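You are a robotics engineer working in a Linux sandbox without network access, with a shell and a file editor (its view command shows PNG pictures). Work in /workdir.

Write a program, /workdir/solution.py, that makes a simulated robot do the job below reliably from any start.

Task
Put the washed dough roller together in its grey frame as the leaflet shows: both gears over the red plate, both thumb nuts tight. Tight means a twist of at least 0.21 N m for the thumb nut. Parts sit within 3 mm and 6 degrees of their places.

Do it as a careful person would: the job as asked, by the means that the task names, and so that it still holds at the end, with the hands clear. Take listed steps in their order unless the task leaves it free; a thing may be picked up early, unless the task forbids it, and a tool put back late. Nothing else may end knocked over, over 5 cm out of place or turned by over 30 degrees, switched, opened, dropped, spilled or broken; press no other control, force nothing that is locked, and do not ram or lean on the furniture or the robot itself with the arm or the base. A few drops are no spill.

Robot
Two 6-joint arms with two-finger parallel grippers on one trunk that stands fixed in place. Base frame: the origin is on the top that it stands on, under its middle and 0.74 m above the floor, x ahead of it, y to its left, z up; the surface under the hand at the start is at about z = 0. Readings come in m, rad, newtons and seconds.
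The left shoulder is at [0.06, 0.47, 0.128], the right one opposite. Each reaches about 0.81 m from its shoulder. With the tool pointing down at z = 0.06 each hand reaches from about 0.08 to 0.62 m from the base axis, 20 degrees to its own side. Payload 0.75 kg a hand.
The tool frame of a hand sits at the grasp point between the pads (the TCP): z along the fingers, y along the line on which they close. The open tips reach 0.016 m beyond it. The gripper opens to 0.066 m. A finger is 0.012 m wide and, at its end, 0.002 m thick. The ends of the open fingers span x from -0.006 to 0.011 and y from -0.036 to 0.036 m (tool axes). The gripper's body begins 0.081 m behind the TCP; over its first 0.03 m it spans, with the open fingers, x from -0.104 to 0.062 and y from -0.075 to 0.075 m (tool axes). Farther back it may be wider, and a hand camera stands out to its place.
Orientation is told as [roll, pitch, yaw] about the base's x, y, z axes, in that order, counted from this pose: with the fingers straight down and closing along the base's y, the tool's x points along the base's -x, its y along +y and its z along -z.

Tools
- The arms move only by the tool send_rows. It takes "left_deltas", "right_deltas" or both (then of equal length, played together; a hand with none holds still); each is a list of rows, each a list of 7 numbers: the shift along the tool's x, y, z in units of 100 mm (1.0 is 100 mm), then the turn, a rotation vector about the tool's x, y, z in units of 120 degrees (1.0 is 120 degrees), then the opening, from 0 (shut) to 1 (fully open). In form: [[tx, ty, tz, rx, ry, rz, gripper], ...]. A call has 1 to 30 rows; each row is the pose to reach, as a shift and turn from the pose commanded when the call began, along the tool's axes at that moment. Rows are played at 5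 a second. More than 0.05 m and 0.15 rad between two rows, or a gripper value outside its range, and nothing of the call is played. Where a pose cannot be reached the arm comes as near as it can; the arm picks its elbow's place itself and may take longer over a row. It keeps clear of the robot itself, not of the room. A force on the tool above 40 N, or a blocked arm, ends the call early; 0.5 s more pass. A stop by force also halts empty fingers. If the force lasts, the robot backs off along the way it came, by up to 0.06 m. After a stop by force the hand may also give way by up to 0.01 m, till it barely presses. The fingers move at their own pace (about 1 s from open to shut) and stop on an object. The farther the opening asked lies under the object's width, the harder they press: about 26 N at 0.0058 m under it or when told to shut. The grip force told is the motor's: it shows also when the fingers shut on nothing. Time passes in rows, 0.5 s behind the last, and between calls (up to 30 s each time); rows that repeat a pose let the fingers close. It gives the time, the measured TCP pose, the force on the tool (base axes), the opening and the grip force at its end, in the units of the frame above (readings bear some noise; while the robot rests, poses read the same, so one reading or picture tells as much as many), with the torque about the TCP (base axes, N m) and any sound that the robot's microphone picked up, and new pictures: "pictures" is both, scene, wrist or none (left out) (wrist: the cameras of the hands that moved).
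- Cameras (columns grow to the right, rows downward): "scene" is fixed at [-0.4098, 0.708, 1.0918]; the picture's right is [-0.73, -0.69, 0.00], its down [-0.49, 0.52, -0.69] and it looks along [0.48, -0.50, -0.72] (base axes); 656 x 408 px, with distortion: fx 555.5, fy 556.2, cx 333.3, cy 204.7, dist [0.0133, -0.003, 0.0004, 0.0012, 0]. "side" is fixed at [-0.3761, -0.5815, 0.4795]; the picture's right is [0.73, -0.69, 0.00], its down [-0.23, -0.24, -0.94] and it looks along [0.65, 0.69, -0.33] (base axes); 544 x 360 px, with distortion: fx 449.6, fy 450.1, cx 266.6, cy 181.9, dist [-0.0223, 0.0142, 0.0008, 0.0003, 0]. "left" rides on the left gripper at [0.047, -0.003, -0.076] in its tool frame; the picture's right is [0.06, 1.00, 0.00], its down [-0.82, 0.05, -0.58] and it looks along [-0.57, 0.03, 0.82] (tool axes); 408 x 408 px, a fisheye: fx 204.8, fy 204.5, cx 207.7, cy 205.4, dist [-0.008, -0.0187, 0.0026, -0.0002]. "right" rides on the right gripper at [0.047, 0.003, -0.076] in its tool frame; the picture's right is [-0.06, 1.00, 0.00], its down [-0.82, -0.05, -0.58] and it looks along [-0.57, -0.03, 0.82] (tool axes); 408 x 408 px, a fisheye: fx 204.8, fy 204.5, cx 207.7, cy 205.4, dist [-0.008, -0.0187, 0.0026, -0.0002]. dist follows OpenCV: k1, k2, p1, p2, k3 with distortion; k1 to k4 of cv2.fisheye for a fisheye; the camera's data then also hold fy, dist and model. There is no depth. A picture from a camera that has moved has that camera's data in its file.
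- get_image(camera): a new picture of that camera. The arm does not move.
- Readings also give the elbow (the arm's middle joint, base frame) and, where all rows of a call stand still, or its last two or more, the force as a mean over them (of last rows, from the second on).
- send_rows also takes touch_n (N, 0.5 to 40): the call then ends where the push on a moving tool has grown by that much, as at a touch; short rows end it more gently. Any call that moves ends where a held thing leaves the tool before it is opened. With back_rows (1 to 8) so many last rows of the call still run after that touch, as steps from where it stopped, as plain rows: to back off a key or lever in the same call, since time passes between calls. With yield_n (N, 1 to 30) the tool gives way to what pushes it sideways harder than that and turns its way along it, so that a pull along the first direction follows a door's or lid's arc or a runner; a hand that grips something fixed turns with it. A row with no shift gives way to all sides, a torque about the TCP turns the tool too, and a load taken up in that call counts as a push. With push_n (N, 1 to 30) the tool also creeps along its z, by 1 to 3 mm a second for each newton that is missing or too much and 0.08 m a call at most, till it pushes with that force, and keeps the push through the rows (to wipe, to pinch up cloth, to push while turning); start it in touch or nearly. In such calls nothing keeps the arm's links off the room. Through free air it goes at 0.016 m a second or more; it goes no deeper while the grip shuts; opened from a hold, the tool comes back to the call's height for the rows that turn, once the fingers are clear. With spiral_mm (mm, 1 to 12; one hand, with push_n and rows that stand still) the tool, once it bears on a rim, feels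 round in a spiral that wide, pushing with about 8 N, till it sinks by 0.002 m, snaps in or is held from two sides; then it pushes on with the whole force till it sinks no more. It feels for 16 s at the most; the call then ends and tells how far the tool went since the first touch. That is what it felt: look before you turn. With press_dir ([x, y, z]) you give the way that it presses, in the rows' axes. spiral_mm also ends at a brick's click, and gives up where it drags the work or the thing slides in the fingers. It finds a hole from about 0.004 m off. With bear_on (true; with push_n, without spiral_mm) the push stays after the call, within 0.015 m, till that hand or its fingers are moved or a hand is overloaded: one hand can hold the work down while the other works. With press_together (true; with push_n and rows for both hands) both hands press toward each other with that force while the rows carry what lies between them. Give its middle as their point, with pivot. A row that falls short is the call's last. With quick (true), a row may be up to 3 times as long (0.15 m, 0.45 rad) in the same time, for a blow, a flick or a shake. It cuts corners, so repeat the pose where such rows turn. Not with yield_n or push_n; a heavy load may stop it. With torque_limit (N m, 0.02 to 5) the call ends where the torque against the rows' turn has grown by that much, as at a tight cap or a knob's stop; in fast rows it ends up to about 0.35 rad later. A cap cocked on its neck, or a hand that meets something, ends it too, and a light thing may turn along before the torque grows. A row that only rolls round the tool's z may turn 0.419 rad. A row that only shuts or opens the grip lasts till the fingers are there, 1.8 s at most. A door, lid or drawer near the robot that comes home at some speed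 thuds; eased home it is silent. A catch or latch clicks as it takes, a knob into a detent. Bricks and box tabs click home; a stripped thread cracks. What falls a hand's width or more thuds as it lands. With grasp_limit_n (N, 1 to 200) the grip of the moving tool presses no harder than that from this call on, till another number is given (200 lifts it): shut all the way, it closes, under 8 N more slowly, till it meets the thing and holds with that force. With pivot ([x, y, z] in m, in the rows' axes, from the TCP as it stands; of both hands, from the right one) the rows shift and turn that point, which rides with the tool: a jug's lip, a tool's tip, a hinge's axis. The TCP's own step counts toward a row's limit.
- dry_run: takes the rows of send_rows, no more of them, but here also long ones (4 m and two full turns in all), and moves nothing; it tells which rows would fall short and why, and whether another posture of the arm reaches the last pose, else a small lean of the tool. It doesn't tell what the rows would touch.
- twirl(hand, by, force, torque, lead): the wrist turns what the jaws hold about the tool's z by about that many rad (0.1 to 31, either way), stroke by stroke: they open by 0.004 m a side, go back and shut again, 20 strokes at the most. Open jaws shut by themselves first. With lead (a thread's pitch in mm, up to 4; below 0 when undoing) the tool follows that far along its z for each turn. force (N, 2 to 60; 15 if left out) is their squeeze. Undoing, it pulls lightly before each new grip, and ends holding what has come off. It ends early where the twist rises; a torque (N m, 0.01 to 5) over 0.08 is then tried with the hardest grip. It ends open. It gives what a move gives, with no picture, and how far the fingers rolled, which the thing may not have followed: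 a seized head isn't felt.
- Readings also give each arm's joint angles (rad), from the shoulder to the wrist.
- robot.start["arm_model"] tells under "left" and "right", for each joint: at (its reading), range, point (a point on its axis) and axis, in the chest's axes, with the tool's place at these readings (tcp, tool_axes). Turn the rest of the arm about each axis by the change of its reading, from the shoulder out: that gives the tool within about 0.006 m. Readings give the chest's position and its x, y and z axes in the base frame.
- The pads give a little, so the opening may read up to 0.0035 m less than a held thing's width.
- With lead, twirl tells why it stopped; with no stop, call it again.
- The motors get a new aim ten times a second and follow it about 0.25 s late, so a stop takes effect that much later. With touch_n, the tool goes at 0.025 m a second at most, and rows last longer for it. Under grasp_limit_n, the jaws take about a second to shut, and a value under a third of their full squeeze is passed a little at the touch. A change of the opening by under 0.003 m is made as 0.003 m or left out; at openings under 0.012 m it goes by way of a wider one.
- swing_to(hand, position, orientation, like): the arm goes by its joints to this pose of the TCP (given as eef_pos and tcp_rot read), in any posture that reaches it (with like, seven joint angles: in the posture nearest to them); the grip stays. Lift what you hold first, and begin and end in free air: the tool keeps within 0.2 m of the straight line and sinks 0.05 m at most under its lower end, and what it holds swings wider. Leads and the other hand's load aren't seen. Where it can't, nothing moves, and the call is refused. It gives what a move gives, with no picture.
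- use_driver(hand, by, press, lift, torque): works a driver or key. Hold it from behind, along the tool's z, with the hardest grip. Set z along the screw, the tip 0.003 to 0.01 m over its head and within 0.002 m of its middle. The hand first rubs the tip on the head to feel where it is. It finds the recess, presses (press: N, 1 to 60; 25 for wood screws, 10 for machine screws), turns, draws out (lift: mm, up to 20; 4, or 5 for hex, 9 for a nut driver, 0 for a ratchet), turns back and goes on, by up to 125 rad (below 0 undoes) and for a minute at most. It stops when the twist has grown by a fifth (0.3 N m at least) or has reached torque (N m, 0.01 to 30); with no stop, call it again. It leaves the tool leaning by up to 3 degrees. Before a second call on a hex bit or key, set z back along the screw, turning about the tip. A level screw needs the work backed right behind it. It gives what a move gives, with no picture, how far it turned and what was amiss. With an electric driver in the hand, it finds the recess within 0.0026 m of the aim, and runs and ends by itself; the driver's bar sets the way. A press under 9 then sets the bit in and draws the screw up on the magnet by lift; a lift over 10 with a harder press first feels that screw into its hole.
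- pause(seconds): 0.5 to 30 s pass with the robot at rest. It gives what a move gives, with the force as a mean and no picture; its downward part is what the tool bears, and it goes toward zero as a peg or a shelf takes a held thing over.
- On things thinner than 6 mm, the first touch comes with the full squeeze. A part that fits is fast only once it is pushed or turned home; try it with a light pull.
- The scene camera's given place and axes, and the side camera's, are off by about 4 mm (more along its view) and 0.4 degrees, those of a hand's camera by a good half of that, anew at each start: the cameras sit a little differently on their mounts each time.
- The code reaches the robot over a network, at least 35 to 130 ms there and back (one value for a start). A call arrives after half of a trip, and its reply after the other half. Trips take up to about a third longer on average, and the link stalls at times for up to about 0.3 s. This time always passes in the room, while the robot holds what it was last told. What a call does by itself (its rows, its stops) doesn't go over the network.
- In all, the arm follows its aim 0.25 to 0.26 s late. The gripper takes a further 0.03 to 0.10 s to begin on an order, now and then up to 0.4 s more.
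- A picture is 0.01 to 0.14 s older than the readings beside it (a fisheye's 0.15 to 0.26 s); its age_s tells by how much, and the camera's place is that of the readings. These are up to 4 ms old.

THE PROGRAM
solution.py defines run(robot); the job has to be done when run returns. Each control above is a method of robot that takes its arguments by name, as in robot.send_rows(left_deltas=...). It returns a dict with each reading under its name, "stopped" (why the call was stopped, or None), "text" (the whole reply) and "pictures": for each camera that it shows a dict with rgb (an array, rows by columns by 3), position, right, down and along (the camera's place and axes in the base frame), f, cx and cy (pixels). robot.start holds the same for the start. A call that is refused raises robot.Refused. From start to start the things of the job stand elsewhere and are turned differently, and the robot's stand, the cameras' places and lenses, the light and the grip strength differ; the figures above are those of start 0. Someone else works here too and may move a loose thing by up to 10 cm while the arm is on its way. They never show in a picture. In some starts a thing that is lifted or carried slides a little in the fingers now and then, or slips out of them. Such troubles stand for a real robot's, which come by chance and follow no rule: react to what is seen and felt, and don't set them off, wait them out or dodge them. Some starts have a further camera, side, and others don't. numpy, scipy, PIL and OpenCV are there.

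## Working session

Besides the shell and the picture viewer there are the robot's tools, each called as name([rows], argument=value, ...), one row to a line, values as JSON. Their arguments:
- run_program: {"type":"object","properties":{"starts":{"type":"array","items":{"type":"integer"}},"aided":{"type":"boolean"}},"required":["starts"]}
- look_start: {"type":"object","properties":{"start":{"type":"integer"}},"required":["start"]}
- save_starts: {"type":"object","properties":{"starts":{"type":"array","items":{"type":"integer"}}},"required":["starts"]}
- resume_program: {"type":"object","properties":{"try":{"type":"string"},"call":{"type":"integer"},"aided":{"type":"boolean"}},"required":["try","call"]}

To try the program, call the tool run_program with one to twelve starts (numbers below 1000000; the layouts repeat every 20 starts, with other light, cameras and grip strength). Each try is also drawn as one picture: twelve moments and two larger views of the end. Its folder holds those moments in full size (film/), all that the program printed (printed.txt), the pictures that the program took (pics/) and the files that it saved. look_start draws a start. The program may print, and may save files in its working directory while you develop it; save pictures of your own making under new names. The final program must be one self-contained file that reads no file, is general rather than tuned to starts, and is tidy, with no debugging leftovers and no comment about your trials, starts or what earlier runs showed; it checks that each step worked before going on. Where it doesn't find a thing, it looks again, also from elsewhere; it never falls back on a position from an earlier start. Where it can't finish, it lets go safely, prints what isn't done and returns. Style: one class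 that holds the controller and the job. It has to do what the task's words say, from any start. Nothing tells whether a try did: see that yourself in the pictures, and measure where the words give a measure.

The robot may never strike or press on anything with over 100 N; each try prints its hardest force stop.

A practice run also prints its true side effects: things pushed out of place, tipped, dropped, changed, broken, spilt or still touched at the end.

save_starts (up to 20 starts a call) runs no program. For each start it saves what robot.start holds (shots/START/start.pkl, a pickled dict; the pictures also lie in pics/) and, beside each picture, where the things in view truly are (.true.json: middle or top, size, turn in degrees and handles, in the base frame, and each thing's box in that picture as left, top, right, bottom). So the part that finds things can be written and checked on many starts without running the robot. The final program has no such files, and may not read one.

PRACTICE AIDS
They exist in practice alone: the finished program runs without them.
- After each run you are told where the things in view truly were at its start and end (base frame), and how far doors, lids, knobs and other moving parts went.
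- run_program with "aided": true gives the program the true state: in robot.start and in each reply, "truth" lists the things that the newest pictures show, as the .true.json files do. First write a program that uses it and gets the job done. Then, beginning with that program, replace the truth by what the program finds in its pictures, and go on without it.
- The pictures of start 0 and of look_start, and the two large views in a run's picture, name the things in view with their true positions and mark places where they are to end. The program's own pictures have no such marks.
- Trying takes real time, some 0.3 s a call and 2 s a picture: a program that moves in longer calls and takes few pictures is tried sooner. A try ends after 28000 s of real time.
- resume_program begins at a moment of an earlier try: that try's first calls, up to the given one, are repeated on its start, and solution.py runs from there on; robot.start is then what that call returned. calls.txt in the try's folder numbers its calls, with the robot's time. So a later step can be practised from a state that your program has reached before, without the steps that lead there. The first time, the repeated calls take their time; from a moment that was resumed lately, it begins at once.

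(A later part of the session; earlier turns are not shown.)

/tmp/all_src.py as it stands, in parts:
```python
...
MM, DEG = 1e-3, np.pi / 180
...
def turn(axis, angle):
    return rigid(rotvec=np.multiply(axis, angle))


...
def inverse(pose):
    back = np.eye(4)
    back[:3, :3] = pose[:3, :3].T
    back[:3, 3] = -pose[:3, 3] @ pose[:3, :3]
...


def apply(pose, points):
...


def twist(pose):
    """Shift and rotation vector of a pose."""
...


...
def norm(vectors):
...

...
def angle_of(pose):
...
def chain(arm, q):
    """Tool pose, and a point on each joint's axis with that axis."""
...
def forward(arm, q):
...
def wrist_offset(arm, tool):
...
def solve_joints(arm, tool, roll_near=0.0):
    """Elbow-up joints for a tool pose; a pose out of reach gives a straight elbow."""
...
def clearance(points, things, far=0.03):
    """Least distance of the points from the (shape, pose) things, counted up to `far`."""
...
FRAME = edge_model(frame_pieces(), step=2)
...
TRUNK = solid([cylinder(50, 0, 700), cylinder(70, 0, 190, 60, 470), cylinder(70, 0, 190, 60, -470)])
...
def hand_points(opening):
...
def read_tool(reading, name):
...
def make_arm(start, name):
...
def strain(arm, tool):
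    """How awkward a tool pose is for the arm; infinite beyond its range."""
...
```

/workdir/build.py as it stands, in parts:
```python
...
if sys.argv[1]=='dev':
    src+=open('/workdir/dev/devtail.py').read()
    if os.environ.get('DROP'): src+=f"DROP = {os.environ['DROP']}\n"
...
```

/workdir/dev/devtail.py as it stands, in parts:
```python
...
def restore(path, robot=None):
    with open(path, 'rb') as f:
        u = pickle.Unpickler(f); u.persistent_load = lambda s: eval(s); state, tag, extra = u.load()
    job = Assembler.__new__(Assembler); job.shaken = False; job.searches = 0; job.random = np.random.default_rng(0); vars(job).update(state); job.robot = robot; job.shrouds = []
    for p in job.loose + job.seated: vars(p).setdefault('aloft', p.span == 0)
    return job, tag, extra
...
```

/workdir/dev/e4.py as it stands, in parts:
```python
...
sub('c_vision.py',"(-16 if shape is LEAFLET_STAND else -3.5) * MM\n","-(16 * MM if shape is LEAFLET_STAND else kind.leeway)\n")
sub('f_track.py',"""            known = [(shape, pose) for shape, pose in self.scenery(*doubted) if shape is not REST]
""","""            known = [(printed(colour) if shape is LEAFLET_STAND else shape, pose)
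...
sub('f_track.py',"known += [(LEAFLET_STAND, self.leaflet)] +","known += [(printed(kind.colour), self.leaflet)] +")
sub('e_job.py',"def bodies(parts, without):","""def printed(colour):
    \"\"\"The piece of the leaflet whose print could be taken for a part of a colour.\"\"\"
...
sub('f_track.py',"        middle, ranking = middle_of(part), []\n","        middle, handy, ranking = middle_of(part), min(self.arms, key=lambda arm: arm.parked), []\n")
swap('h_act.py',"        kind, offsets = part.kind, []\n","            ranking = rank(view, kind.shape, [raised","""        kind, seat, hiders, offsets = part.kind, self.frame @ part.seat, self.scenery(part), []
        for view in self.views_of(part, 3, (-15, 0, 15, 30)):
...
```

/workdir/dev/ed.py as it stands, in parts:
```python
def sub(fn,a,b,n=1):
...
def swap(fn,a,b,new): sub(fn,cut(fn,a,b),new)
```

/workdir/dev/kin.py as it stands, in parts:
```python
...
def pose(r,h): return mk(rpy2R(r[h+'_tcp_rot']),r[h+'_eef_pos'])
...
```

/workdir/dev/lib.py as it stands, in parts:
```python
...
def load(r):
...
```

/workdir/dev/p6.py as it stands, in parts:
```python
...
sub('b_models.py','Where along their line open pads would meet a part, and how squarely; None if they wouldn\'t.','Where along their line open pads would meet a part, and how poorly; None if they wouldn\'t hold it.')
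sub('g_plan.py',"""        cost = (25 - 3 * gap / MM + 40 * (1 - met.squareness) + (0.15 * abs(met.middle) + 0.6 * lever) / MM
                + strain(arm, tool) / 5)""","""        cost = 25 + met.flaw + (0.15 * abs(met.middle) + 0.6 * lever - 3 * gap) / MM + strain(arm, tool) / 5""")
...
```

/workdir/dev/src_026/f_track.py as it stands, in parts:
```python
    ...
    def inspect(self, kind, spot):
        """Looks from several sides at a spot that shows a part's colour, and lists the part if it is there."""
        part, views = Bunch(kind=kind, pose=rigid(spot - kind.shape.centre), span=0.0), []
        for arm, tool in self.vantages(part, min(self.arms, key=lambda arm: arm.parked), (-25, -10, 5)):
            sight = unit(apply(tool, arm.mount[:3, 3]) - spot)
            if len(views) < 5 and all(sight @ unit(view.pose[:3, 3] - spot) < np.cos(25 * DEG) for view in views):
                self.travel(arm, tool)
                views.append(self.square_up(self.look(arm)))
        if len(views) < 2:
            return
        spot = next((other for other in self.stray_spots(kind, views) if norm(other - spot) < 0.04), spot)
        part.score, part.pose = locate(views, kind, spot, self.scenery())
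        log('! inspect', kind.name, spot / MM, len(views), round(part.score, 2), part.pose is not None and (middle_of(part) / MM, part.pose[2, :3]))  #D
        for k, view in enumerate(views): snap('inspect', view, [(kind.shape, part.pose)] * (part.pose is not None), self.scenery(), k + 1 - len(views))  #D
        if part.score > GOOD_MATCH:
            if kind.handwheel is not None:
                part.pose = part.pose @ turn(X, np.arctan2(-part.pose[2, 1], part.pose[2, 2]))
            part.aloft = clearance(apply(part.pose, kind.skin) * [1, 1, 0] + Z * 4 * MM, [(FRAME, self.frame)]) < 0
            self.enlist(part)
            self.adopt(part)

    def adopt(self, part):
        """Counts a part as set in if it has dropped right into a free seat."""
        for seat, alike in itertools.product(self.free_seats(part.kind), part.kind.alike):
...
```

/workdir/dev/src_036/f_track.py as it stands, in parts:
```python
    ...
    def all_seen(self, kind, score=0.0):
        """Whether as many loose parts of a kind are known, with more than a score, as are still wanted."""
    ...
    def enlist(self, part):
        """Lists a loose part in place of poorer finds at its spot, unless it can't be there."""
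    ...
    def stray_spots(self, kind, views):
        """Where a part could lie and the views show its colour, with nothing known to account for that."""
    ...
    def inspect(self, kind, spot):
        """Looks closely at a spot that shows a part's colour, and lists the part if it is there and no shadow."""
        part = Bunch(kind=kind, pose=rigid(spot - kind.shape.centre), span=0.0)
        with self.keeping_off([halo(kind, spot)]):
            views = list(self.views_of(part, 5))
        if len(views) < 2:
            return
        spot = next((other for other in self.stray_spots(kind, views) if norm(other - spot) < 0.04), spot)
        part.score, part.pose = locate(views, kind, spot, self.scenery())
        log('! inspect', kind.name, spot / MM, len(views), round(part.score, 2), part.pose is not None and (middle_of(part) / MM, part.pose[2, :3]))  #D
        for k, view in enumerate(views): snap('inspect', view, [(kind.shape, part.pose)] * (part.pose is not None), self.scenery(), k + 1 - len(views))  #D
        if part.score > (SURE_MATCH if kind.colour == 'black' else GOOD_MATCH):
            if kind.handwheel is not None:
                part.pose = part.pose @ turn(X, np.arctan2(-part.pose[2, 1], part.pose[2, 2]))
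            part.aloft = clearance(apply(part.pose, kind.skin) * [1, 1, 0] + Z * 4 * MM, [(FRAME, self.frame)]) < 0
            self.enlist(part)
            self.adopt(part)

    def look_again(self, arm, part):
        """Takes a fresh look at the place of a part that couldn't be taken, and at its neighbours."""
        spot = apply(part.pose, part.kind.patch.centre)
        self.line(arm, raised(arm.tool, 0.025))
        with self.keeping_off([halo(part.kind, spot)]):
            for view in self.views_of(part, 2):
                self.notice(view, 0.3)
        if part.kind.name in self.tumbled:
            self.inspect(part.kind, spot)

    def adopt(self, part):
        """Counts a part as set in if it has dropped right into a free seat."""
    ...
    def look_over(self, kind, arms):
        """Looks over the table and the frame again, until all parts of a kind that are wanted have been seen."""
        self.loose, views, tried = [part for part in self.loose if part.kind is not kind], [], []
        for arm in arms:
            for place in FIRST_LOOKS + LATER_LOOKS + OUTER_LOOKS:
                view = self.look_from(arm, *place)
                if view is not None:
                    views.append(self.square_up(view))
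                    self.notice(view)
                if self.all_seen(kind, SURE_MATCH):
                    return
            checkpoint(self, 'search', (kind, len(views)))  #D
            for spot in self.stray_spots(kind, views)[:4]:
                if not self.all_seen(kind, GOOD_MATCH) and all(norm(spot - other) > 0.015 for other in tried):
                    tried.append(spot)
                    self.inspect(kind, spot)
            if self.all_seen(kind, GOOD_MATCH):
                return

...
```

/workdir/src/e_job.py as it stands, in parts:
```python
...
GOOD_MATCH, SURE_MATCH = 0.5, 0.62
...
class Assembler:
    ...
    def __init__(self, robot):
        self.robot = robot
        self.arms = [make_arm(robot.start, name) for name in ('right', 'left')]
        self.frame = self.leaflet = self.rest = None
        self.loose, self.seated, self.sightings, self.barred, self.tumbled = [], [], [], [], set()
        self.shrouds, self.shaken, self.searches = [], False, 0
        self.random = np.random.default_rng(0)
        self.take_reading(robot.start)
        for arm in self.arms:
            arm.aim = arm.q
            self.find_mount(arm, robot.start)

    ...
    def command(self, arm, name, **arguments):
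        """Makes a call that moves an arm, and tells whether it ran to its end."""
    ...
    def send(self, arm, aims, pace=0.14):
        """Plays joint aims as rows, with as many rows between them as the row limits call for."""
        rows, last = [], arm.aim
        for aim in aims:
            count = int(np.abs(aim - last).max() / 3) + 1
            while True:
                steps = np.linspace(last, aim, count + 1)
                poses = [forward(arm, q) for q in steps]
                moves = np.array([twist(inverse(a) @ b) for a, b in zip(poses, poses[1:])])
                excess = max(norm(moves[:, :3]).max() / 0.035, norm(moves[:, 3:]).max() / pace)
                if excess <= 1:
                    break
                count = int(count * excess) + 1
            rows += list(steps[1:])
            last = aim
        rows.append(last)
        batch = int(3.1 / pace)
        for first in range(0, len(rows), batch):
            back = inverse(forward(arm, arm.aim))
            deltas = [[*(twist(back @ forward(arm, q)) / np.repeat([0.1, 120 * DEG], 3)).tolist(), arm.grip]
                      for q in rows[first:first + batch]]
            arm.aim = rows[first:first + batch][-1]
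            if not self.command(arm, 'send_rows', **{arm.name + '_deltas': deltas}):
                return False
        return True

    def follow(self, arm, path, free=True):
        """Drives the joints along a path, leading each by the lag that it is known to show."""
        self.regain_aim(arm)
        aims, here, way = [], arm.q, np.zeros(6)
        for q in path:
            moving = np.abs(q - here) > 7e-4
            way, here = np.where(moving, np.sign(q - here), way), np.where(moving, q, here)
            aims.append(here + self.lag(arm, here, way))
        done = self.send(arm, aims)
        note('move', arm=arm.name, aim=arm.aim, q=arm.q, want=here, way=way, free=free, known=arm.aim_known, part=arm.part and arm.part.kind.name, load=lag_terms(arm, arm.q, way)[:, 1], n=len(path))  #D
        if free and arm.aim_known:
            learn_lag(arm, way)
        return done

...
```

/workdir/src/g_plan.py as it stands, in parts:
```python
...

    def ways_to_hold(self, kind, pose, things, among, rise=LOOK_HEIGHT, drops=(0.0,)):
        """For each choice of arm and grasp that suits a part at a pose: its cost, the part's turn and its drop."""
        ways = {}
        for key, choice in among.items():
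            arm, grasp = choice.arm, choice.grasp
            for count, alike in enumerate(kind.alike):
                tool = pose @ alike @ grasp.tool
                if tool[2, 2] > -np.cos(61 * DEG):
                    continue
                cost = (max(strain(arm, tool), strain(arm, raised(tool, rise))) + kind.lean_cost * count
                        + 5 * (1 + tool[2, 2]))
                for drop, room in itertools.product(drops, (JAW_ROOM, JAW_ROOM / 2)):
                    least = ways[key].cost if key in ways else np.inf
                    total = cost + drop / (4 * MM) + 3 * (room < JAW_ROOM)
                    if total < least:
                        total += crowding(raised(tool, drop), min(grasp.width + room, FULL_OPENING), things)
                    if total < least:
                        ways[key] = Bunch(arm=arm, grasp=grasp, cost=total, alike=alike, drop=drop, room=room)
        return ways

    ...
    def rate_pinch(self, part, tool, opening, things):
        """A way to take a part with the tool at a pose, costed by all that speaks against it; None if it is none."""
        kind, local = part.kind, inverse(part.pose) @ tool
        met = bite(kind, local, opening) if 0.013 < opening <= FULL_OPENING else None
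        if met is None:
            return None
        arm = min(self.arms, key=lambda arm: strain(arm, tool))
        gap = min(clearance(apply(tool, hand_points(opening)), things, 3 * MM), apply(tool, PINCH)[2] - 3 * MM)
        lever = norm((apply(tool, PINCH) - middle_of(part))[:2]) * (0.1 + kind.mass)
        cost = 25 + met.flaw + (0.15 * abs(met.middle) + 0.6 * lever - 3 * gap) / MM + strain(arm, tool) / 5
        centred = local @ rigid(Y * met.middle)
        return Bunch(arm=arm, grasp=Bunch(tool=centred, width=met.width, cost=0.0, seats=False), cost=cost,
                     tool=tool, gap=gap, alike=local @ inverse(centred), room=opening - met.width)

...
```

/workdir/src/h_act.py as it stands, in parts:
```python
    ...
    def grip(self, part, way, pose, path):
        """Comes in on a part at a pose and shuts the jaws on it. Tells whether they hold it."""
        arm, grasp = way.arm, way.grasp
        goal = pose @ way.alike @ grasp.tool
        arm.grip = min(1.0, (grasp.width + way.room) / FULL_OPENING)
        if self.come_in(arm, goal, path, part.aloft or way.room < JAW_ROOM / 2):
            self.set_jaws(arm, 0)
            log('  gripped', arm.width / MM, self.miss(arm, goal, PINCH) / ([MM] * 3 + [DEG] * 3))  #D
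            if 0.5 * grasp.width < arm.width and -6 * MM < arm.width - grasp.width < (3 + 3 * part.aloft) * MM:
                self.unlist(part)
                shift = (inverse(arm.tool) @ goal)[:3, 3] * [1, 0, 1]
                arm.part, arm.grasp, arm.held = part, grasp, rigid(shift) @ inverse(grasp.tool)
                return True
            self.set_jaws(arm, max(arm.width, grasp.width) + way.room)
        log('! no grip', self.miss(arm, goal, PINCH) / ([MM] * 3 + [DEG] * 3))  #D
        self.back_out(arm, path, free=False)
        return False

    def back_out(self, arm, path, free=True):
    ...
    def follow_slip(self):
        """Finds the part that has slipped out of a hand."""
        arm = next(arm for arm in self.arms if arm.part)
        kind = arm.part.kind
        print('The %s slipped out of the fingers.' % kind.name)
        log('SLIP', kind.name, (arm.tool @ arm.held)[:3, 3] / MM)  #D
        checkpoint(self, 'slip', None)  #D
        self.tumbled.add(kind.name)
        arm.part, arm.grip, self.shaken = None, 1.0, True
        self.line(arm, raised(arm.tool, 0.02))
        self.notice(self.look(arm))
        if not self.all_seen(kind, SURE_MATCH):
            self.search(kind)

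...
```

```bash
cd /workdir && grep -H 'inspect \(upper\|bridge\)' runs/02[2-9]*/log.txt runs/03*/log.txt | sed 's/runs.//; s/.log.txt//; s/inspect upper bearing block//; s/  */ /g' | grep '\] [0-9] 0\.\(4[5-9]\|[5-9]\)' | cut -c1-150; cd dev; python show.py 037_start25 103,110,117,120-123,107 1.0 4
```

```text
027_start10:328 p81 ! [242.8 -86.5 46. ] 5 0.55 (([239.4, -78.9, 61.5]), ([-0.2, -0.1, 1. ]))
027_start10:381 p104! [244.4 -81.4 46.4] 5 0.53 (([239.4, -81. , 67.7]), ([-0. , -0.8, 0.6]))
027_start10:466 p130! [239.5 -97.9 55.9] 5 0.54 (([241.6, -88.2, 70.9]), ([-0.1, -0.1, -1. ]))
027_start10:589 p163! [240.2 -96.4 55.2] 5 0.53 (([239.8, -87.4, 65.9]), ([-0., -0., 1.]))
027_start10:601 p168! [ 271.9 -202.5 11.4] 5 0.5 (([ 253.3, -184.9, 12.9]), ([-1., -0., -0.]))
027_start10:788 p221! [244.4 -81.9 46.3] 5 0.57 (([243. , -83.1, 66.6]), ([-0.1, -0.3, -0.9]))
027_start10:864 p245! [243.3 -87.4 47.8] 5 0.54 (([242.8, -92.2, 70.9]), ([ 0.1, 1. , -0. ]))
027_start10:950 p274! [243.3 -89.3 49.9] 5 0.57 (([242. , -88.7, 66.2]), ([-0., 1., -0.]))
027_start10:1023 p298! [240.3 -96.7 54.4] 5 0.55 (([ 239. , -100.1, 75.4]), ([ 0., 0., 1.]))
027_start10:1096 p322! [241.9 -93.8 44.6] 5 0.48 (([239.2, -91.1, 66. ]), ([ 0., 0., 1.]))
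027_start10:1107 p327! [243.5 -88.2 50.6] 5 0.56 (([238.4, -69.4, 65.3]), ([-0., -0., 1.]))
027_start10:1182 p351! [243.9 -85.5 46.4] 5 0.56 (([241.3, -93. , 71.8]), ([ 0., 0., -1.]))
027_start10:1257 p375! [244.4 -83.7 46.8] 5 0.54 (([241. , -82.7, 65. ]), ([ 0. , 0.3, -0.9]))
027_start10:1334 p399! [244.6 -88.9 47.1] 5 0.55 (([237.7, -88.7, 66. ]), ([ 0., 0., 1.]))
027_start10:1407 p423! [244.7 -84.1 46.7] 5 0.54 (([240.2, -82.4, 66.5]), ([ 0.1, 0.3, 1. ]))
027_start10:1480 p447! [244.5 -84.2 47.2] 5 0.55 (([239.7, -88.7, 69.2]), ([-0., 0., 1.]))
027_start10:1553 p471! [244.1 -83.3 45.9] 5 0.57 (([239. , -89.8, 70.8]), ([-0., 0., -1.]))
027_start10:1636 p500! [243.4 -86.8 48.1] 5 0.58 (([239.3, -88.4, 68.6]), ([-0., 0., 1.]))
027_start10:1708 p524! [242. -93.6 44. ] 5 0.52 (([ 240.7, -101.3, 69.1]), ([ 0., -0., 1.]))
027_start10:1780 p548! [244.5 -92.1 43. ] 5 0.53 (([242.6, -99.1, 66.3]), ([ 0.1, -0.3, 1. ]))
027_start10:1859 p575! [244.3 -91.7 43.6] 5 0.57 (([240.2, -89.5, 75.4]), ([-0., 1., -0.]))
027_start10:1928 p599! [244.9 -84.7 46.5] 5 0.57 (([237.6, -89.3, 64.9]), ([ 0.1, -0.2, 1. ]))
027_start10:2003 p623! [244.6 -83.9 46.1] 5 0.57 (([239.6, -84.3, 71. ]), ([-0., 0., 1.]))
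027_start10:2094 p655! [244.3 -87.1 48.3] 5 0.57 (([240.4, -88.6, 63.7]), ([-0., 0., 1.]))
027_start10:2168 p679! [244.9 -84. 46.2] 5 0.56 (([241.4, -86.9, 69.4]), ([ 0. , 0.2, 1. ]))
027_start10:2244 p703! [244.6 -84.4 47.2] 5 0.58 (([239.9, -83.3, 62. ]), ([-0., 0., 1.]))
027_start10:2317 p727! [244.4 -83.9 47. ] 5 0.59 (([239.7, -81.1, 66.3]), ([-0., 0., 1.]))
027_start10:2388 p751! [244.7 -83.8 46.9] 5 0.58 (([239.2, -84.9, 71.1]), ([-0., 0., 1.]))
027_start10:2458 p775! [244.6 -84. 46.2] 5 0.56 (([240.3, -87.5, 75.8]), ([-0., -0., -1.]))
027_start10:2533 p799! [244.5 -84.4 47.7] 5 0.57 (([241. , -83.8, 75.6]), ([ 0., -0., -1.]))
027_start10:2611 p826! [244.6 -92.3 43. ] 5 0.52 (([238. , -78.1, 63. ]), ([-0., 0., 1.]))
027_start10:2703 p858! [243.1 -88.9 49. ] 5 0.57 (([241.3, -71.8, 66.2]), ([ 0., 0., 1.]))
027_start10:2777 p882! [244.8 -83.7 47.1] 5 0.56 (([241.6, -90.4, 70.7]), ([-0., -0., -1.]))
027_start10:2864 p911! [242.3 -88.9 48.6] 5 0.53 (([240.7, -87.7, 71.1]), ([-0.1, 0. , -1. ]))
027_start10:2937 p935! [244.6 -82.9 46.3] 5 0.53 (([239.9, -86.2, 71.5]), ([ 0. , -0.1, -1. ]))
027_start10:3012 p959! [244.5 -83.4 47. ] 5 0.55 (([241.9, -85.7, 63.3]), ([ 0., -0., 1.]))
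027_start10:3087 p983! [241.8 -91.9 43.9] 5 0.48 (([ 238.1, -102.7, 58.1]), ([ 0., 0., 1.]))
027_start10:3104 p991! [243.1 -88.9 50.1] 5 0.56 (([241.2, -88.6, 65.2]), ([-0., 1., 0.]))
027_start10:3176 p1015! [241.7 -94.1 44.7] 5 0.47 (([238.8, -94.9, 67.5]), ([-0. , -0.8, 0.6]))
027_start10:3188 p1020! [244.6 -85.7 49.4] 5 0.58 (([240.9, -83.1, 69.6]), ([ 0., -0., -1.]))
027_start10:3260 p1044! [241.6 -92.7 45.5] 5 0.54 (([239.8, -98.3, 65.2]), ([-0., 0., 1.]))
027_start10:3331 p1068! [243.5 -88.9 45.3] 5 0.54 (([240.3, -91. , 71.8]), ([-0., 1., 0.]))
027_start10:3403 p1092! [242. -92.9 46.2] 5 0.55 (([241.8, -93.3, 68.8]), ([-0.1, 0.1, -1. ]))
027_start10:3477 p1116! [244.1 -91.8 44.9] 5 0.5 (([240.6, -98.7, 67. ]), ([ 0., 1., 0.]))
027_start10:3488 p1121! [243.7 -87.1 44.7] 5 0.52 (([234.5, -88.4, 75.4]), ([ 0., -0., -1.]))
027_start10:3578 p1150! [243.9 -85.6 45.2] 5 0.53 (([232. , -80.3, 70. ]), ([ 0., 1., 0.]))
027_start10:3650 p1174! [243.4 -92.2 47.1] 5 0.54 (([241.5, -94.8, 65.6]), ([ 0.1, 0.1, 1. ]))
027_start10:3724 p1198! [244.6 -83.3 46.3] 5 0.58 (([241.4, -91.4, 67.5]), ([-0., -0., -1.]))
027_start10:3802 p1222! [244.6 -83.9 46.7] 5 0.57 (([240.2, -85.8, 70.3]), ([-0., 0., 1.]))
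027_start10:3876 p1246! [244.3 -83.7 46.5] 5 0.55 (([239.6, -84.4, 70.3]), ([-0.1, -0.3, -1. ]))
027_start13:395 p87 ! [ 281.9 18.6 42.4] 5 0.45 (([ 279.5, 22.8, 66.3]), ([ 0., -0., 1.]))
027_start13:532 p143! [ 281.4 6. 52.3] 5 0.53 (([ 280.3, 9.1, 44.1]), ([-0.2, 1. , -0.1]))
027_start13:599 p171! [ 316.5 -100. 10.4] 5 0.46 (([323.2, -82.1, 9.9]), ([-1., 0., 0.]))
027_start13:652 p194! [ 280.2 19.1 43.5] 5 0.5 (([ 281.9, 17.2, 57.2]), ([-0.1, 1. , -0.1]))
027_start16:451 p104! [ 249.1 13.6 53.1] 5 0.54 (([ 249.6, 7.2, 72.2]), ([-0. , 1. , -0.1]))
027_start16:571 p138! [ 255.7 67.3 103. ] 5 0.5 (([ 248.4, 49. , 64.7]), ([-0., 1., 0.]))
027_start16:628 p161! [186.1 -0.2 53. ] 5 0.49 (([181.2, -6.8, 65.3]), ([-0., 0., -1.]))
027_start16:696 p190! [ 249.5 11.8 53.2] 5 0.54 (([ 246.5, 9.4, 68.8]), ([-0., 1., 0.]))
027_start16:790 p219! [ 255.3 67. 104.3] 5 0.5 (([ 247.9, 49.2, 65.6]), ([-0., 1., -0.]))
027_start16:881 p245! [ 249.3 11. 53.7] 5 0.53 (([ 248.7, 7.9, 66.8]), ([-0.1, -0.9, 0.5]))
027_start16:964 p271! [ 249. 12.8 52.9] 5 0.54 (([ 248. , 16.2, 64.3]), ([ 0., 0., 1.]))
027_start16:1129 p328! [ 186.4 0.1 53.8] 5 0.47 (([ 177.1, 7.2, 77.2]), ([ 0., 0., -1.]))
027_start16:1195 p356! [ 249.2 13.1 52.7] 5 0.53 (([ 247. , 15.6, 65.1]), ([ 0. , -1. , -0.2]))
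027_start16:1278 p385! [ 249.7 10.2 53.9] 5 0.53 (([ 246.6, 10.8, 67.2]), ([-0. , -1. , -0.1]))
027_start16:1403 p432! [ 248.3 19.4 50.3] 5 0.56 (([ 248.8, 17.8, 59.7]), ([ 0., -0., 1.]))
027_start16:1468 p451! [ 247.3 23.4 47.8] 5 0.48 (([ 249.6, 30. , 81.1]), ([ 0.1, 0.1, 1. ]))
027_start16:1501 p461! [270. -72. 12.] 5 0.45 (([247.2, -73.8, 13.8]), ([ 0., -0., -1.]))
027_start16:1577 p491! [ 187.3 9.8 49.8] 5 0.53 (([ 188.9, 15.8, 69. ]), ([-0., 1., -0.]))
027_start16:1675 p522! [ 248.9 12.2 54.1] 5 0.53 (([249.1, -2.9, 66.4]), ([-0., -0., 1.]))
027_start16:1782 p556! [ 256. 67.6 103.3] 5 0.47 (([ 251.8, 47. , 70.9]), ([-0., 1., -0.]))
027_start16:1843 p581! [ 186.8 2.2 54.8] 5 0.53 (([ 186.2, 19.3, 83.9]), ([-0., 0., 1.]))
027_start16:1969 p628! [ 250.6 22.7 51.1] 5 0.55 (([ 261.5, 36.1, 81.7]), ([-0., -0., 1.]))
027_start16:2089 p671! [ 246.3 14.5 49.3] 5 0.54 (([ 247.9, 16.7, 70.4]), ([-0., 0., 1.]))
027_start16:2164 p690! [ 247.2 26.8 46. ] 5 0.48 (([ 254.3, 46.1, 60.9]), ([ 0., -0., -1.]))
027_start16:2197 p700! [270. -72. 12.] 5 0.45 (([238.9, -70.9, 13.3]), ([-0., 0., -1.]))
027_start16:2269 p728! [ 186.5 6.2 48.3] 5 0.51 (([ 187.4, 0.1, 53.1]), ([ 0.1, 0.1, -1. ]))
027_start16:2357 p754! [ 249.5 10.7 53.2] 5 0.57 (([ 247.7, 1.9, 61.7]), ([-0., -0., 1.]))
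027_start16:2580 p837! [ 248.7 11.7 53.4] 5 0.54 (([ 250. , 9.1, 69.2]), ([ 0., 1., 0.]))
027_start16:2764 p896! [ 186.9 9.1 50.4] 5 0.55 (([ 190.1, 16.7, 70.8]), ([-0., 1., -0.]))
027_start16:2844 p922! [ 248.9 12. 53.6] 5 0.52 (([ 249.5, 8.1, 69.8]), ([ 0., 1., 0.]))
027_start16:2934 p948! [ 249. 11.6 54.1] 5 0.56 (([ 249.8, 10.1, 71.3]), ([-0. , -1. , 0.3]))
027_start16:3005 p967! [ 246.3 27.2 46.7] 5 0.53 (([ 245.9, 47.2, 56.4]), ([ 0.2, 0.2, 1. ]))
027_start16:3093 p996! [ 248.9 11.9 53.5] 5 0.55 (([ 248.1, 16.9, 63.1]), ([ 0., -0., 1.]))
027_start16:3162 p1015! [ 246.5 26.3 46.5] 5 0.5 (([ 254.6, 44.9, 74.4]), ([-0., -0., -1.]))
027_start16:3270 p1053! [ 186.6 9.6 49.7] 5 0.51 (([ 180.3, 15.1, 70.1]), ([ 0.3, 1. , 0.1]))
027_start16:3353 p1079! [ 249.5 10.8 53.6] 5 0.55 (([ 247.5, 2. , 67.3]), ([-0., -0., -1.]))
027_start16:3427 p1098! [ 247.5 24.5 47.5] 5 0.56 (([ 250. , 14.1, 62.6]), ([-0., 0., 1.]))
027_start16:3651 p1180! [ 247.3 9.9 51.8] 5 0.55 (([ 247.5, 23.8, 70.1]), ([-0., 1., -0.]))
027_start16:3726 p1199! [ 246.4 25.8 46.3] 5 0.5 (([ 254.6, 41.6, 72. ]), ([-0., 0., 1.]))
027_start16:3808 p1228! [ 249. 11.7 54.3] 5 0.55 (([ 249.1, 18.5, 74.3]), ([-0., -0., 1.]))
027_start16:3878 p1247! [ 247.7 30.5 45.4] 5 0.54 (([ 253.2, 54.9, 71.5]), ([-0., -0., -1.]))
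027_start16:4053 p1306! [ 186.8 2.8 55.2] 5 0.51 (([ 190.9, 18.9, 63.6]), ([-0.1, 1. , 0. ]))
027_start16:4146 p1337! [ 249.6 9.7 53.1] 5 0.54 (([ 248.3, 16.2, 70.3]), ([-0.1, -1. , 0.1]))
027_start16:4220 p1356! [ 246.3 27.2 46.4] 5 0.47 (([ 250.2, 28.6, 78.4]), ([ 0.2, -0.2, -1. ]))
027_start16:4321 p1394! [ 247.8 17.8 49.2] 5 0.56 (([ 249.5, 12.6, 67.7]), ([-0., -0., 1.]))
027_start16:4395 p1413! [ 247.6 23. 47.8] 5 0.54 (([ 249.9, 13.7, 64.5]), ([ 0., 0., -1.]))
027_start16:4471 p1442! [ 250. 11.7 53.4] 5 0.54 (([ 247.6, 13.1, 69. ]), ([ 0., -0., 1.]))
027_start16:4534 p1461! [ 247.1 25.5 47.1] 5 0.55 (([ 248.5, 12.6, 65.2]), ([ 0., 0., -1.]))
027_start16:4603 p1480! [ 246.5 24.3 47.1] 5 0.47 (([ 248.7, 36.7, 61.9]), ([ 0. , 0.1, 1. ]))
027_start16:4705 p1520! [ 185.7 0.4 54.9] 5 0.49 (([ 190.7, 22. , 49.5]), ([-0., 1., -0.]))
027_start16:4768 p1548! [ 226.6 -101.1 10.9] 5 0.48 (([223.6, -89. , 13.2]), ([-1., -0., 0.]))
027_start16:4811 p1566! [ 248.7 20.6 50.3] 5 0.55 (([ 248.4, 4.4, 63. ]), ([ 0., -0., 1.]))
027_start16:4879 p1585! [ 250.2 27.2 51.8] 5 0.58 (([ 249.3, 29.8, 65.8]), ([ 0., -0., -1.]))
027_start16:4953 p1604! [ 246.9 23.7 47.3] 5 0.51 (([ 250.7, 54. , 48.7]), ([-0., 0., 1.]))
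027_start16:5025 p1623! [ 245.9 27. 45.3] 5 0.52 (([ 248.3, 44.5, 63.8]), ([ 0.2, -0.1, -1. ]))
027_start16:5104 p1649! [ 226. -101.3 10.9] 5 0.47 (([243.5, -88.9, 19.4]), ([-1., 0., -0.]))
027_start16:5118 p1654! [ 250.2 9.2 53. ] 5 0.55 (([247.9, -2.1, 65.5]), ([-0., -0., 1.]))
027_start16:5191 p1673! [ 246.6 28.9 46.1] 5 0.49 (([ 249.2, 35.8, 58.8]), ([ 0.3, -0.4, 0.9]))
027_start16:5286 p1711! [ 247. 18.6 49. ] 5 0.54 (([ 248.1, 22.2, 62.7]), ([-0., 1., 0.]))
027_start16:5369 p1740! [ 249.5 10.5 53.4] 5 0.55 (([ 247.7, 15.8, 60.7]), ([-0., 0., 1.]))
027_start16:5437 p1759! [ 246.3 29.3 46.4] 5 0.55 (([ 247.3, 15.8, 63.2]), ([ 0.1, 0. , 1. ]))
027_start4:501 p110! [ 291.8 63.4 43.6] 5 0.51 (([ 286.9, 63.9, 67.5]), ([-0., 1., -0.]))
027_start4:642 p162! [ 289.3 61.7 41.6] 5 0.51 (([ 290.5, 55.6, 65.2]), ([ 0.1, 0. , 1. ]))
027_start4:705 p181! [ 292.2 64.4 45.8] 5 0.54 (([ 286.4, 74. , 67.4]), ([-0., 0., -1.]))
027_start4:764 p200! [ 287.4 78.2 42.2] 5 0.52 (([ 289.2, 62.9, 71.2]), ([-0.1, -0.7, 0.7]))
027_start4:880 p243! [ 291.5 65.4 40.6] 5 0.59 (([ 291.3, 79.7, 22.4]), ([-0., 1., 0.]))
027_start4:986 p290! [ 287.4 75.5 43.1] 5 0.54 (([ 291. , 70.9, 31.1]), ([-0. , 1. , -0.1]))
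027_start4:1056 p311! [ 291.9 65. 42. ] 5 0.54 (([ 285.8, 65.2, 65.1]), ([-0., -0., -1.]))
027_start4:1161 p349! [ 285.8 44.8 46.2] 5 0.45 (([ 280.4, 29.4, 54.2]), ([-0., 1., -0.]))
027_start4:1180 p354! [319.3 -51.8 7.6] 5 0.46 (([312.8, -35.8, 13.4]), ([-1., 0., 0.]))
027_start4:1300 p402! [ 288.6 62.2 46.5] 5 0.54 (([ 291.4, 64.8, 33.4]), ([-0.1, 0.9, 0.3]))
027_start4:1340 p420! [ 287.2 78.4 42.3] 5 0.52 (([ 290.9, 61.6, 37.5]), ([-0. , 1. , 0.1]))
027_start4:1401 p439! [ 292.5 66.6 45.4] 5 0.54 (([ 289. , 74.2, 57.8]), ([-0.1, -0.1, 1. ]))
027_start4:1462 p458! [ 285.6 81.6 40.9] 5 0.53 (([ 291.3, 72.6, 32.9]), ([-0.1, -1. , -0. ]))
027_start4:1502 p476! [ 286. 79.8 43.3] 5 0.54 (([ 289.7, 67.2, 63.9]), ([ 0., 0., 1.]))
027_start4:1562 p495! [ 287.1 79.6 42.1] 5 0.52 (([ 289.2, 71.2, 63.4]), ([ 0. , -0.7, 0.7]))
027_start4:1625 p514! [ 285.1 73.9 47.3] 5 0.49 (([ 289.8, 63.5, 58. ]), ([-0., 1., 0.]))
027_start4:1649 p524! [ 285.1 67.5 104.3] 5 0.49 (([ 286.6, 73.4, 72.9]), ([ 0., -0., 1.]))
027_start4:1768 p575! [ 285.7 43.5 45.3] 5 0.55 (([ 290.5, 27.2, 57.3]), ([ 0., -0., 1.]))
037_start25:280 p70 ! [289.6 -82.4 46. ] 5 0.53 (([287.8, -84.1, 34. ]), ([ 0.1, -1. , 0.1]))
037_start25:422 p123! [ 494.5 47.8 19.2] 4 0.62 (([ 506.8, 43.5, 19.2]), ([-0.9, 0.4, 0. ]))
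037_start25:477 p146! [290.2 -78.9 43.6] 5 0.51 (([285.8, -86.5, 66.6]), ([-0., 1., -0.]))
037_start25:541 p174! [288.5 -89.8 45.7] 5 0.49 (([286.8, -92.6, 68.8]), ([ 0. , -1. , 0.3]))
037_start25:593 p197! [289.3 -81.8 46.2] 5 0.54 (([287.1, -88. , 63.4]), ([-0., 0., -1.]))
037_start27:273 p68 ! [ 290.7 26.4 46. ] 5 0.58 (([ 289.3, 22.9, 66.2]), ([ 0., 0., 1.]))
037_start40:270 p70 ! [ 418.2 155.1 37.6] 5 0.78 (([ 416.9, 153.9, 30.6]), ([-1., -0., -0.]))
037_start40:280 p75 ! [ 245.3 23.1 40.9] 5 0.54 (([ 243.7, 20. , 69.5]), ([-0., -0., 1.]))
037_start40:292 p80 ! [ 242.3 68. 44. ] 5 0.51 (([ 243.3, 55.9, 49. ]), ([ 0., 0., -1.]))
037_start40:434 p122! [ 244.4 15.6 43.3] 5 0.54 (([ 243.7, 10.7, 65.9]), ([ 0., -0., -1.]))
037_start40:447 p127! [ 304.9 51.1 31.7] 5 0.52 (([ 301.6, 54.4, 23. ]), ([ 0., 1., 0.]))
037_start40:479 p137! [ 270.9 86.7 113.7] 5 0.83 (([ 274.3, 83.8, 108. ]), ([ 0., 0., 1.]))
```

View /workdir/v/a.png

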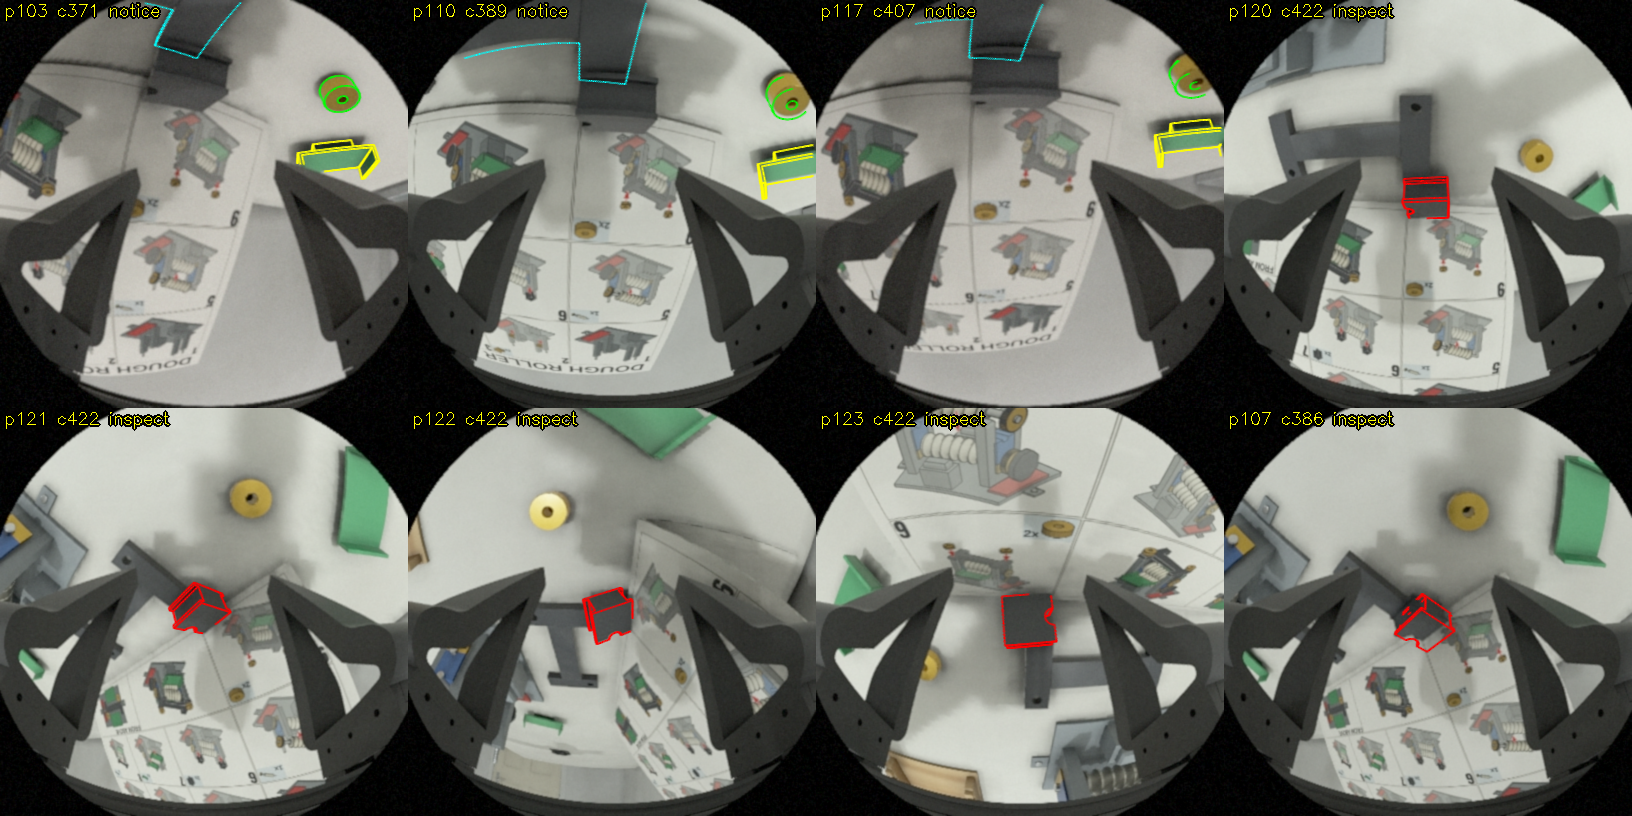

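```bash
cd /workdir/dev && grep -l "robot's body" ../runs/0[23]*/log.txt | tr '\n' ' '; cat > t65.py <<'EOF'
"""poses at which the arm met the robot's body"""
from lib import *
def feats(arm,q,w):
    tool,pts,ax=chain(arm,q); hp=apply(tool,hand_points(w)); rel=hp-arm.shoulder
    u=pts[2]-arm.shoulder; t=np.clip(rel@u/(u@u),0,1); d=norm(rel-t[:,None]*u)
    low=rel[hp[:,2]<.19]; k=d.argmin()
    return np.r_[q[1],q[2],q[4],clearance(hp,[(TRUNK,np.eye(4))],.2)/MM,d.min()/MM,t[k],hand_points(w)[k]/MM,norm(pts[4]-arm.shoulder)/MM]
B=[];G=[]
for run in sorted(glob.glob('/workdir/runs/03[067]_*')+glob.glob('/workdir/runs/029_*')):
    d=pickle.load(open(run+'/dev.pkl','rb')); st=d['log'][0][2]; arms={n:make_arm(st,n) for n in('left','right')}
    for name,k,r in d['log']:
        if name=='send_rows':
            n='left' if 'left_deltas' in k else 'right'; a=arms[n]; q=solve_joints(a,read_tool(r,n))
            if norm(wrist_offset(a,forward(a,q)))>.3 and "robot's body" not in r['text']: continue
            (B if "robot's body" in r['text'] else G).append(feats(a,q,r[n+'_gripper_width']))
B=np.array(B);G=np.array(G); print(len(B),len(G))
_,i=np.unique(np.round(B[:,:3]*5),axis=0,return_index=True); print(B[i].round(1))
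print('good'); print(G[np.argsort(G[:,4])][:60:6].round(1))
EOF
python t65.py
```

```text
../runs/037_start27/log.txt ../runs/037_start39/log.txt 335 873
[[ -0.4   2.5   1.5  30.1 106.8   0.   29.5 -50.6 -41.  249.6]
 [ -0.1   2.4   1.7  42.4 117.7   0.2  29.5 -50.8 -41.  270.8]]
good
[[  -0.6    2.6    1.2   14.8   84.8    0.   -29.    60.   -44.5  224.2]
 [  -0.5    2.6    1.2   16.1   85.9    0.   -29.    60.1  -44.5  224.1]
 [  -0.5    2.6    1.2   16.7   86.4    0.   -29.    60.1  -44.5  223.7]
 [  -0.5    2.6    1.2   16.9   86.7    0.   -29.    60.1  -44.5  224.3]
 [  -0.5    2.6    1.2   17.    86.8    0.   -29.    60.1  -44.5  225.7]
 [  -0.5    2.6    1.2   17.2   87.     0.   -29.    60.   -44.5  225.5]
 [  -0.5    2.6    1.2   17.3   87.2    0.   -29.    60.   -44.5  225.9]
 [  -0.5    2.6    1.2   17.8   87.5    0.   -29.    60.1  -44.5  224.8]
 [  -0.5    2.6    1.2   17.9   87.8    0.   -29.    60.   -44.5  226.4]
 [  -0.4    2.5    1.2   20.    98.4    0.1 -102.    21.   -90.   253.3]]
```

```bash
cd /workdir/dev && python - <<'EOF'
from ed import *
swap('e_job.py',"        rows.append(last)\n        batch","    def follow(","""        batch = int(3.1 / pace)
        now = (rows + [last])[:batch]
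        back, arm.aim = inverse(forward(arm, arm.aim)), now[-1]
        deltas = [[*(twist(back @ forward(arm, q)) / np.repeat([0.1, 120 * DEG], 3)).tolist(), arm.grip] for q in now]
        done = self.command(arm, 'send_rows', **{arm.name + '_deltas': deltas})
        return done and (len(rows) < batch or self.send(arm, rows[batch:], pace))

""")
sub('e_job.py',"""        self.shrouds, self.shaken, self.searches = [], False, 0
""","""        self.shrouds, self.balked, self.inspected, self.shaken, self.searches = [], [], [], False, 0
""")
sub('g_plan.py',"""    def ways_to_hold(""","""    def misgivings(self, tool):
        \"\"\"A cost for each grip that has failed at about this tool pose.\"\"\"
        return 20 * sum(norm((tool - other)[:3, 3]) < 0.02 and angle_of(inverse(tool) @ other) < 25 * DEG
                        for other in self.balked)

    def ways_to_hold(""")
sub('g_plan.py',"""                        + 5 * (1 + tool[2, 2]))""","""                        + 5 * (1 + tool[2, 2]) + self.misgivings(tool))""")
sub('g_plan.py',"""        cost = 25 + met.flaw + (0.15 * abs(met.middle) + 0.6 * lever - 3 * gap) / MM + strain(arm, tool) / 5
""","""        cost = (25 + met.flaw + (0.15 * abs(met.middle) + 0.6 * lever - 3 * gap) / MM
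                + (strain(arm, tool) + self.misgivings(tool)) / 5)
""")
sub('h_act.py',"""        self.back_out(arm, path, free=False)
        return False
""","""        self.balked.append(goal)
        self.back_out(arm, path, free=False)
        return False
""")
sub('h_act.py',"""        arm.part, arm.grip, self.shaken = None, 1.0, True
""","""        arm.part, arm.grip, self.shaken, self.inspected = None, 1.0, True, []
""")
swap('f_track.py',"        if part.score > (SURE_MATCH if kind.colour == 'black'","    def look_again(","""        if part.score > GOOD_MATCH:
            if kind.handwheel is not None:
                part.pose = part.pose @ turn(X, np.arctan2(-part.pose[2, 1], part.pose[2, 2]))
            part.aloft = clearance(apply(part.pose, kind.skin) * [1, 1, 0] + Z * 4 * MM, [(FRAME, self.frame)]) < 0
            if part.score > SURE_MATCH or not (part.aloft and kind.colour == 'black'):
                self.enlist(part)
                self.adopt(part)

""")
sub('f_track.py',"""        self.loose, views, tried = [part for part in self.loose if part.kind is not kind], [], []
""","""        def visits(spot, since=0):
            return sum(norm(spot - other) < 0.02 for other in self.inspected[since:])

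        self.loose, views, earlier = [part for part in self.loose if part.kind is not kind], [], len(self.inspected)
""")
sub('f_track.py',"""            for spot in self.stray_spots(kind, views)[:4]:
                if not self.all_seen(kind, GOOD_MATCH) and all(norm(spot - other) > 0.015 for other in tried):
                    tried.append(spot)
""","""            for spot in sorted(self.stray_spots(kind, views)[:10], key=visits)[:4]:
                if not self.all_seen(kind, GOOD_MATCH) and not visits(spot, earlier):
                    self.inspected.append(spot)
""")
s=open('devtail.py').read().replace("job.searches = 0;","job.searches = 0; job.balked = []; job.inspected = [];"); open('devtail.py','w').write(s)
EOF
cd .. && ls runs/037_start39/state_82* && python build.py dev runs/037_start39/state_827_plan.pkl
```

```text
runs/037_start39/state_827_plan.pkl
2418 lines
```

resume_program(try="037_start39", call=827, aided=true)

```text
start 39: the program ran to its end; ended at 5146 s after 1870 calls; force stops 0; side effects: none; picture: runs/038_start39/film.png
truly, at the start (base frame, m): lower bearing block middle [0.2, 0.069, 0.009], turned -68.0 degrees; lower bearing block middle [0.537, -0.312, 0.009], turned 65.0 degrees; middle bearing block middle [0.474, -0.147, 0.021], turned 56.0 degrees; middle bearing block middle [0.132, -0.145, 0.021], turned -71.0 degrees; upper bearing block middle [0.413, -0.178, 0.019], turned 82.0 degrees; upper bearing block middle [0.496, -0.224, 0.019], turned 30.0 degrees; handwheel roller middle [0.197, 0.316, 0.036], turned -109.0 degrees; plain roller middle [0.285, 0.296, 0.036], turned -109.0 degrees; dough chute middle [0.486, 0.302, 0.017], turned -93.0 degrees; dough chute middle [0.333, -0.297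, 0.017], turned 124.0 degrees; bridge bar middle [0.467, 0.02, 0.006], turned -90.0 degrees; thumb nut middle [0.494, 0.155, 0.008], turned 165.0 degrees; thumb nut middle [0.343, -0.151, 0.008], turned -30.0 degrees; roller rest middle [0.244, 0.316, 0.02], turned -109.0 degrees; dough roller leaflet middle [0.634, 0.02, 0.133], turned -90.0 degrees
truly, at the end (base frame, m): lower bearing block middle [0.32, 0.085, 0.039], turned 90.0 degrees; lower bearing block middle [0.32, -0.045, 0.039], turned 90.0 degrees; middle bearing block middle [0.32, 0.085, 0.069], turned 90.0 degrees; middle bearing block middle [0.32, -0.045, 0.069], turned -90.0 degrees; upper bearing block middle [0.32, 0.085, 0.108], turned 90.0 degrees; upper bearing block middle [0.32, -0.045, 0.108], turned 90.0 degrees; handwheel roller middle [0.32, 0.006, 0.048], turned -90.0 degrees; plain roller middle [0.319, 0.014, 0.089], turned -90.0 degrees; dough chute middle [0.373, 0.02, 0.063], turned -90.0 degrees; dough chute middle [0.267, 0.02, 0.063], turned 90.0 degrees; bridge bar middle [0.321, 0.019, 0.134], turned -90.0 degrees; thumb nut middle [0.293, 0.085, 0.148], turned 111.0 degrees; thumb nut middle [0.347, -0.045, 0.148], turned 13.0 degrees; roller rest middle [0.246, 0.318, 0.02], turned -107.0 degrees
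The thumb nut slipped out of the fingers.
Done. The thumb nuts took 0.32 and 0.32 N m.
calls 2697 pics 352 cpu 717
```

```bash
cd /workdir && grep 'PLAN\|grip\|GIVE\|screwed\|inspect' runs/038_*/log.txt | cut -c1-150 | head -30
```

```text
827 p0  PLAN thumb nut right from [ 166.1 -397.2 0. ] to [ 65. 27.] via (([140., -60.]), ([ 0., 0., 1.])) cost 5.7=0.9+0.7+0.0 tilt 30 drop 0.0
844 p1  ! no grip [ 1.1 13.3 -75.3 0.2 0. -3.6]
865 p8  ! inspect thumb nut [ 164.8 -397.4 8. ] 5 0.47 (([ 164.4, -397.7, 6.6]), ([ 0., -0., 1.]))
865 p8  PLAN thumb nut right from [ 164.4 -399.1 0. ] to [ 65. 27.] via (([140., -60.]), ([ 0., 0., 1.])) cost 6.7=1.9+0.7+0.0 tilt 30 drop 0.0
882 p9  ! no grip [ 6.4 -5.2 -69.5 0.8 12.1 13.9]
902 p16 ! inspect thumb nut [ 164.4 -397. 8. ] 5 0.5 (([ 164.6, -397.8, 6.5]), ([-0., -0., 1.]))
902 p16 PLAN thumb nut right from [ 164.6 -397.8 -1.5] to [ 65. 27.] via (([140., -60.]), ([ 0., 0., 1.])) cost 10.1=4.9+1.2+0.0 tilt 40 drop 0.0
919 p17 ! no grip [ 12.6 -6.6 -73.8 5.1 21.2 -30.5]
940 p24 ! inspect thumb nut [ 164.7 -397.3 6.5] 5 0.45 (([ 164.6, -397.9, 6.2]), ([ 0., -0., 1.]))
940 p24 PLAN thumb nut right from [ 164.7 -398.6 -1.5] to [ 65. 27.] via (([ 140., 0.]), ([ 0., 0., 1.])) cost 17.2=12.4+0.7+0.0 tilt 30 drop 0.0
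944 p25 PLAN thumb nut right from [ 163.8 -397.9 -1.5] to [ 65. 27.] via (([140., -60.]), ([ 0., 0., 1.])) cost 18.1=12.8+1.2+0.0 tilt 40 drop 0.0
961 p26 ! no grip [ 15.4 8.4 -69.9 -7.1 -17.6 -10.9]
981 p33 ! inspect thumb nut [ 164.2 -396.7 6.5] 5 0.56 (([ 164.5, -397.4, 6.8]), ([ 0., -0., 1.]))
981 p33 PLAN thumb nut right from [ 164.5 -397.4 -1.2] to [ 65. 27.] via (([ 140., 0.]), ([ 0., 0., 1.])) cost 15.6=10.9+0.7+0.0 tilt 30 drop 0.0
985 p34 PLAN thumb nut right from [ 164.2 -398.1 -1.2] to [ 65. 27.] via (([ 140., 0.]), ([ 0., 0., 1.])) cost 14.8=10.0+0.7+0.0 tilt 30 drop 0.0
1052 p35 ! no grip [ 8.5 -0.6 -72. -54.3 -60. -153.3]
1072 p42 ! inspect thumb nut [ 164.5 -397.3 6.8] 5 0.46 (([ 164.3, -397.2, 6.2]), ([-0., -0., 1.]))
1072 p42 PLAN thumb nut right from [ 164.4 -398.1 -1.2] to [ 65. 27.] via (([ 140., 0.]), ([ 0., 0., 1.])) cost 20.6=15.8+0.7+0.0 tilt 30 drop 0.0
1090 p43 ! no grip [ 9.1 5.4 -69.8 20.4 -0.1 23.7]
1110 p50 ! inspect thumb nut [ 164.2 -398.3 6.8] 5 0.29 (([ 164.5, -397.7, 6.5]), ([ 0., -0., 1.]))
1110 p50 PLAN thumb nut right from [ 164.2 -398.3 -1.2] to [ 65. 27.] via (([140., -60.]), ([ 0., 0., 1.])) cost 24.3=18.3+1.8+0.0 tilt 50 drop 0.0
1127 p51 ! no grip [ 16. 2.1 -71. -5.6 -20.6 -11.4]
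1148 p58 ! inspect thumb nut [ 164.8 -397.1 6.8] 5 0.71 (([ 164.7, -397.3, 6.9]), ([ 0., 0., 1.]))
1148 p58 PLAN thumb nut right from [ 164.7 -397.4 -1.1] to [ 65. 27.] via (([140., -60.]), ([ 0., 0., 1.])) cost 27.6=23.2+0.3+0.0 tilt 20 drop 0.0
1165 p59 ! no grip [ 14.7 -10.3 -74. 8.7 5.5 -13.9]
1186 p66 ! inspect thumb nut [ 164.8 -396.7 6.9] 5 0.5 (([ 165.2, -398. , 6.2]), ([ 0.1, 0. , 1. ]))
1186 p66 PLAN thumb nut right from [ 165.5 -398.4 -1.8] to [ 65. 27.] via (([ 140., 0.]), ([ 0., 0., 1.])) cost 31.2=26.4+0.7+0.0 tilt 28 drop 0.0
1208 p67 ! no grip [ 13.8 -9.4 -72.7 51.6 37.6 134.2]
1227 p74 ! inspect thumb nut [ 165. -397.6 6.2] 5 0.5 (([ 164.4, -398.2, 5.6]), ([-0. , -0.1, 1. ]))
1227 p74 PLAN thumb nut right from [ 164. -398.5 -2.4] to [ 65. 27.] via (([140., -60.]), ([ 0., 0., 1.])) cost 26.8=22.4+0.3+0.0 tilt 24 drop 0.0
```

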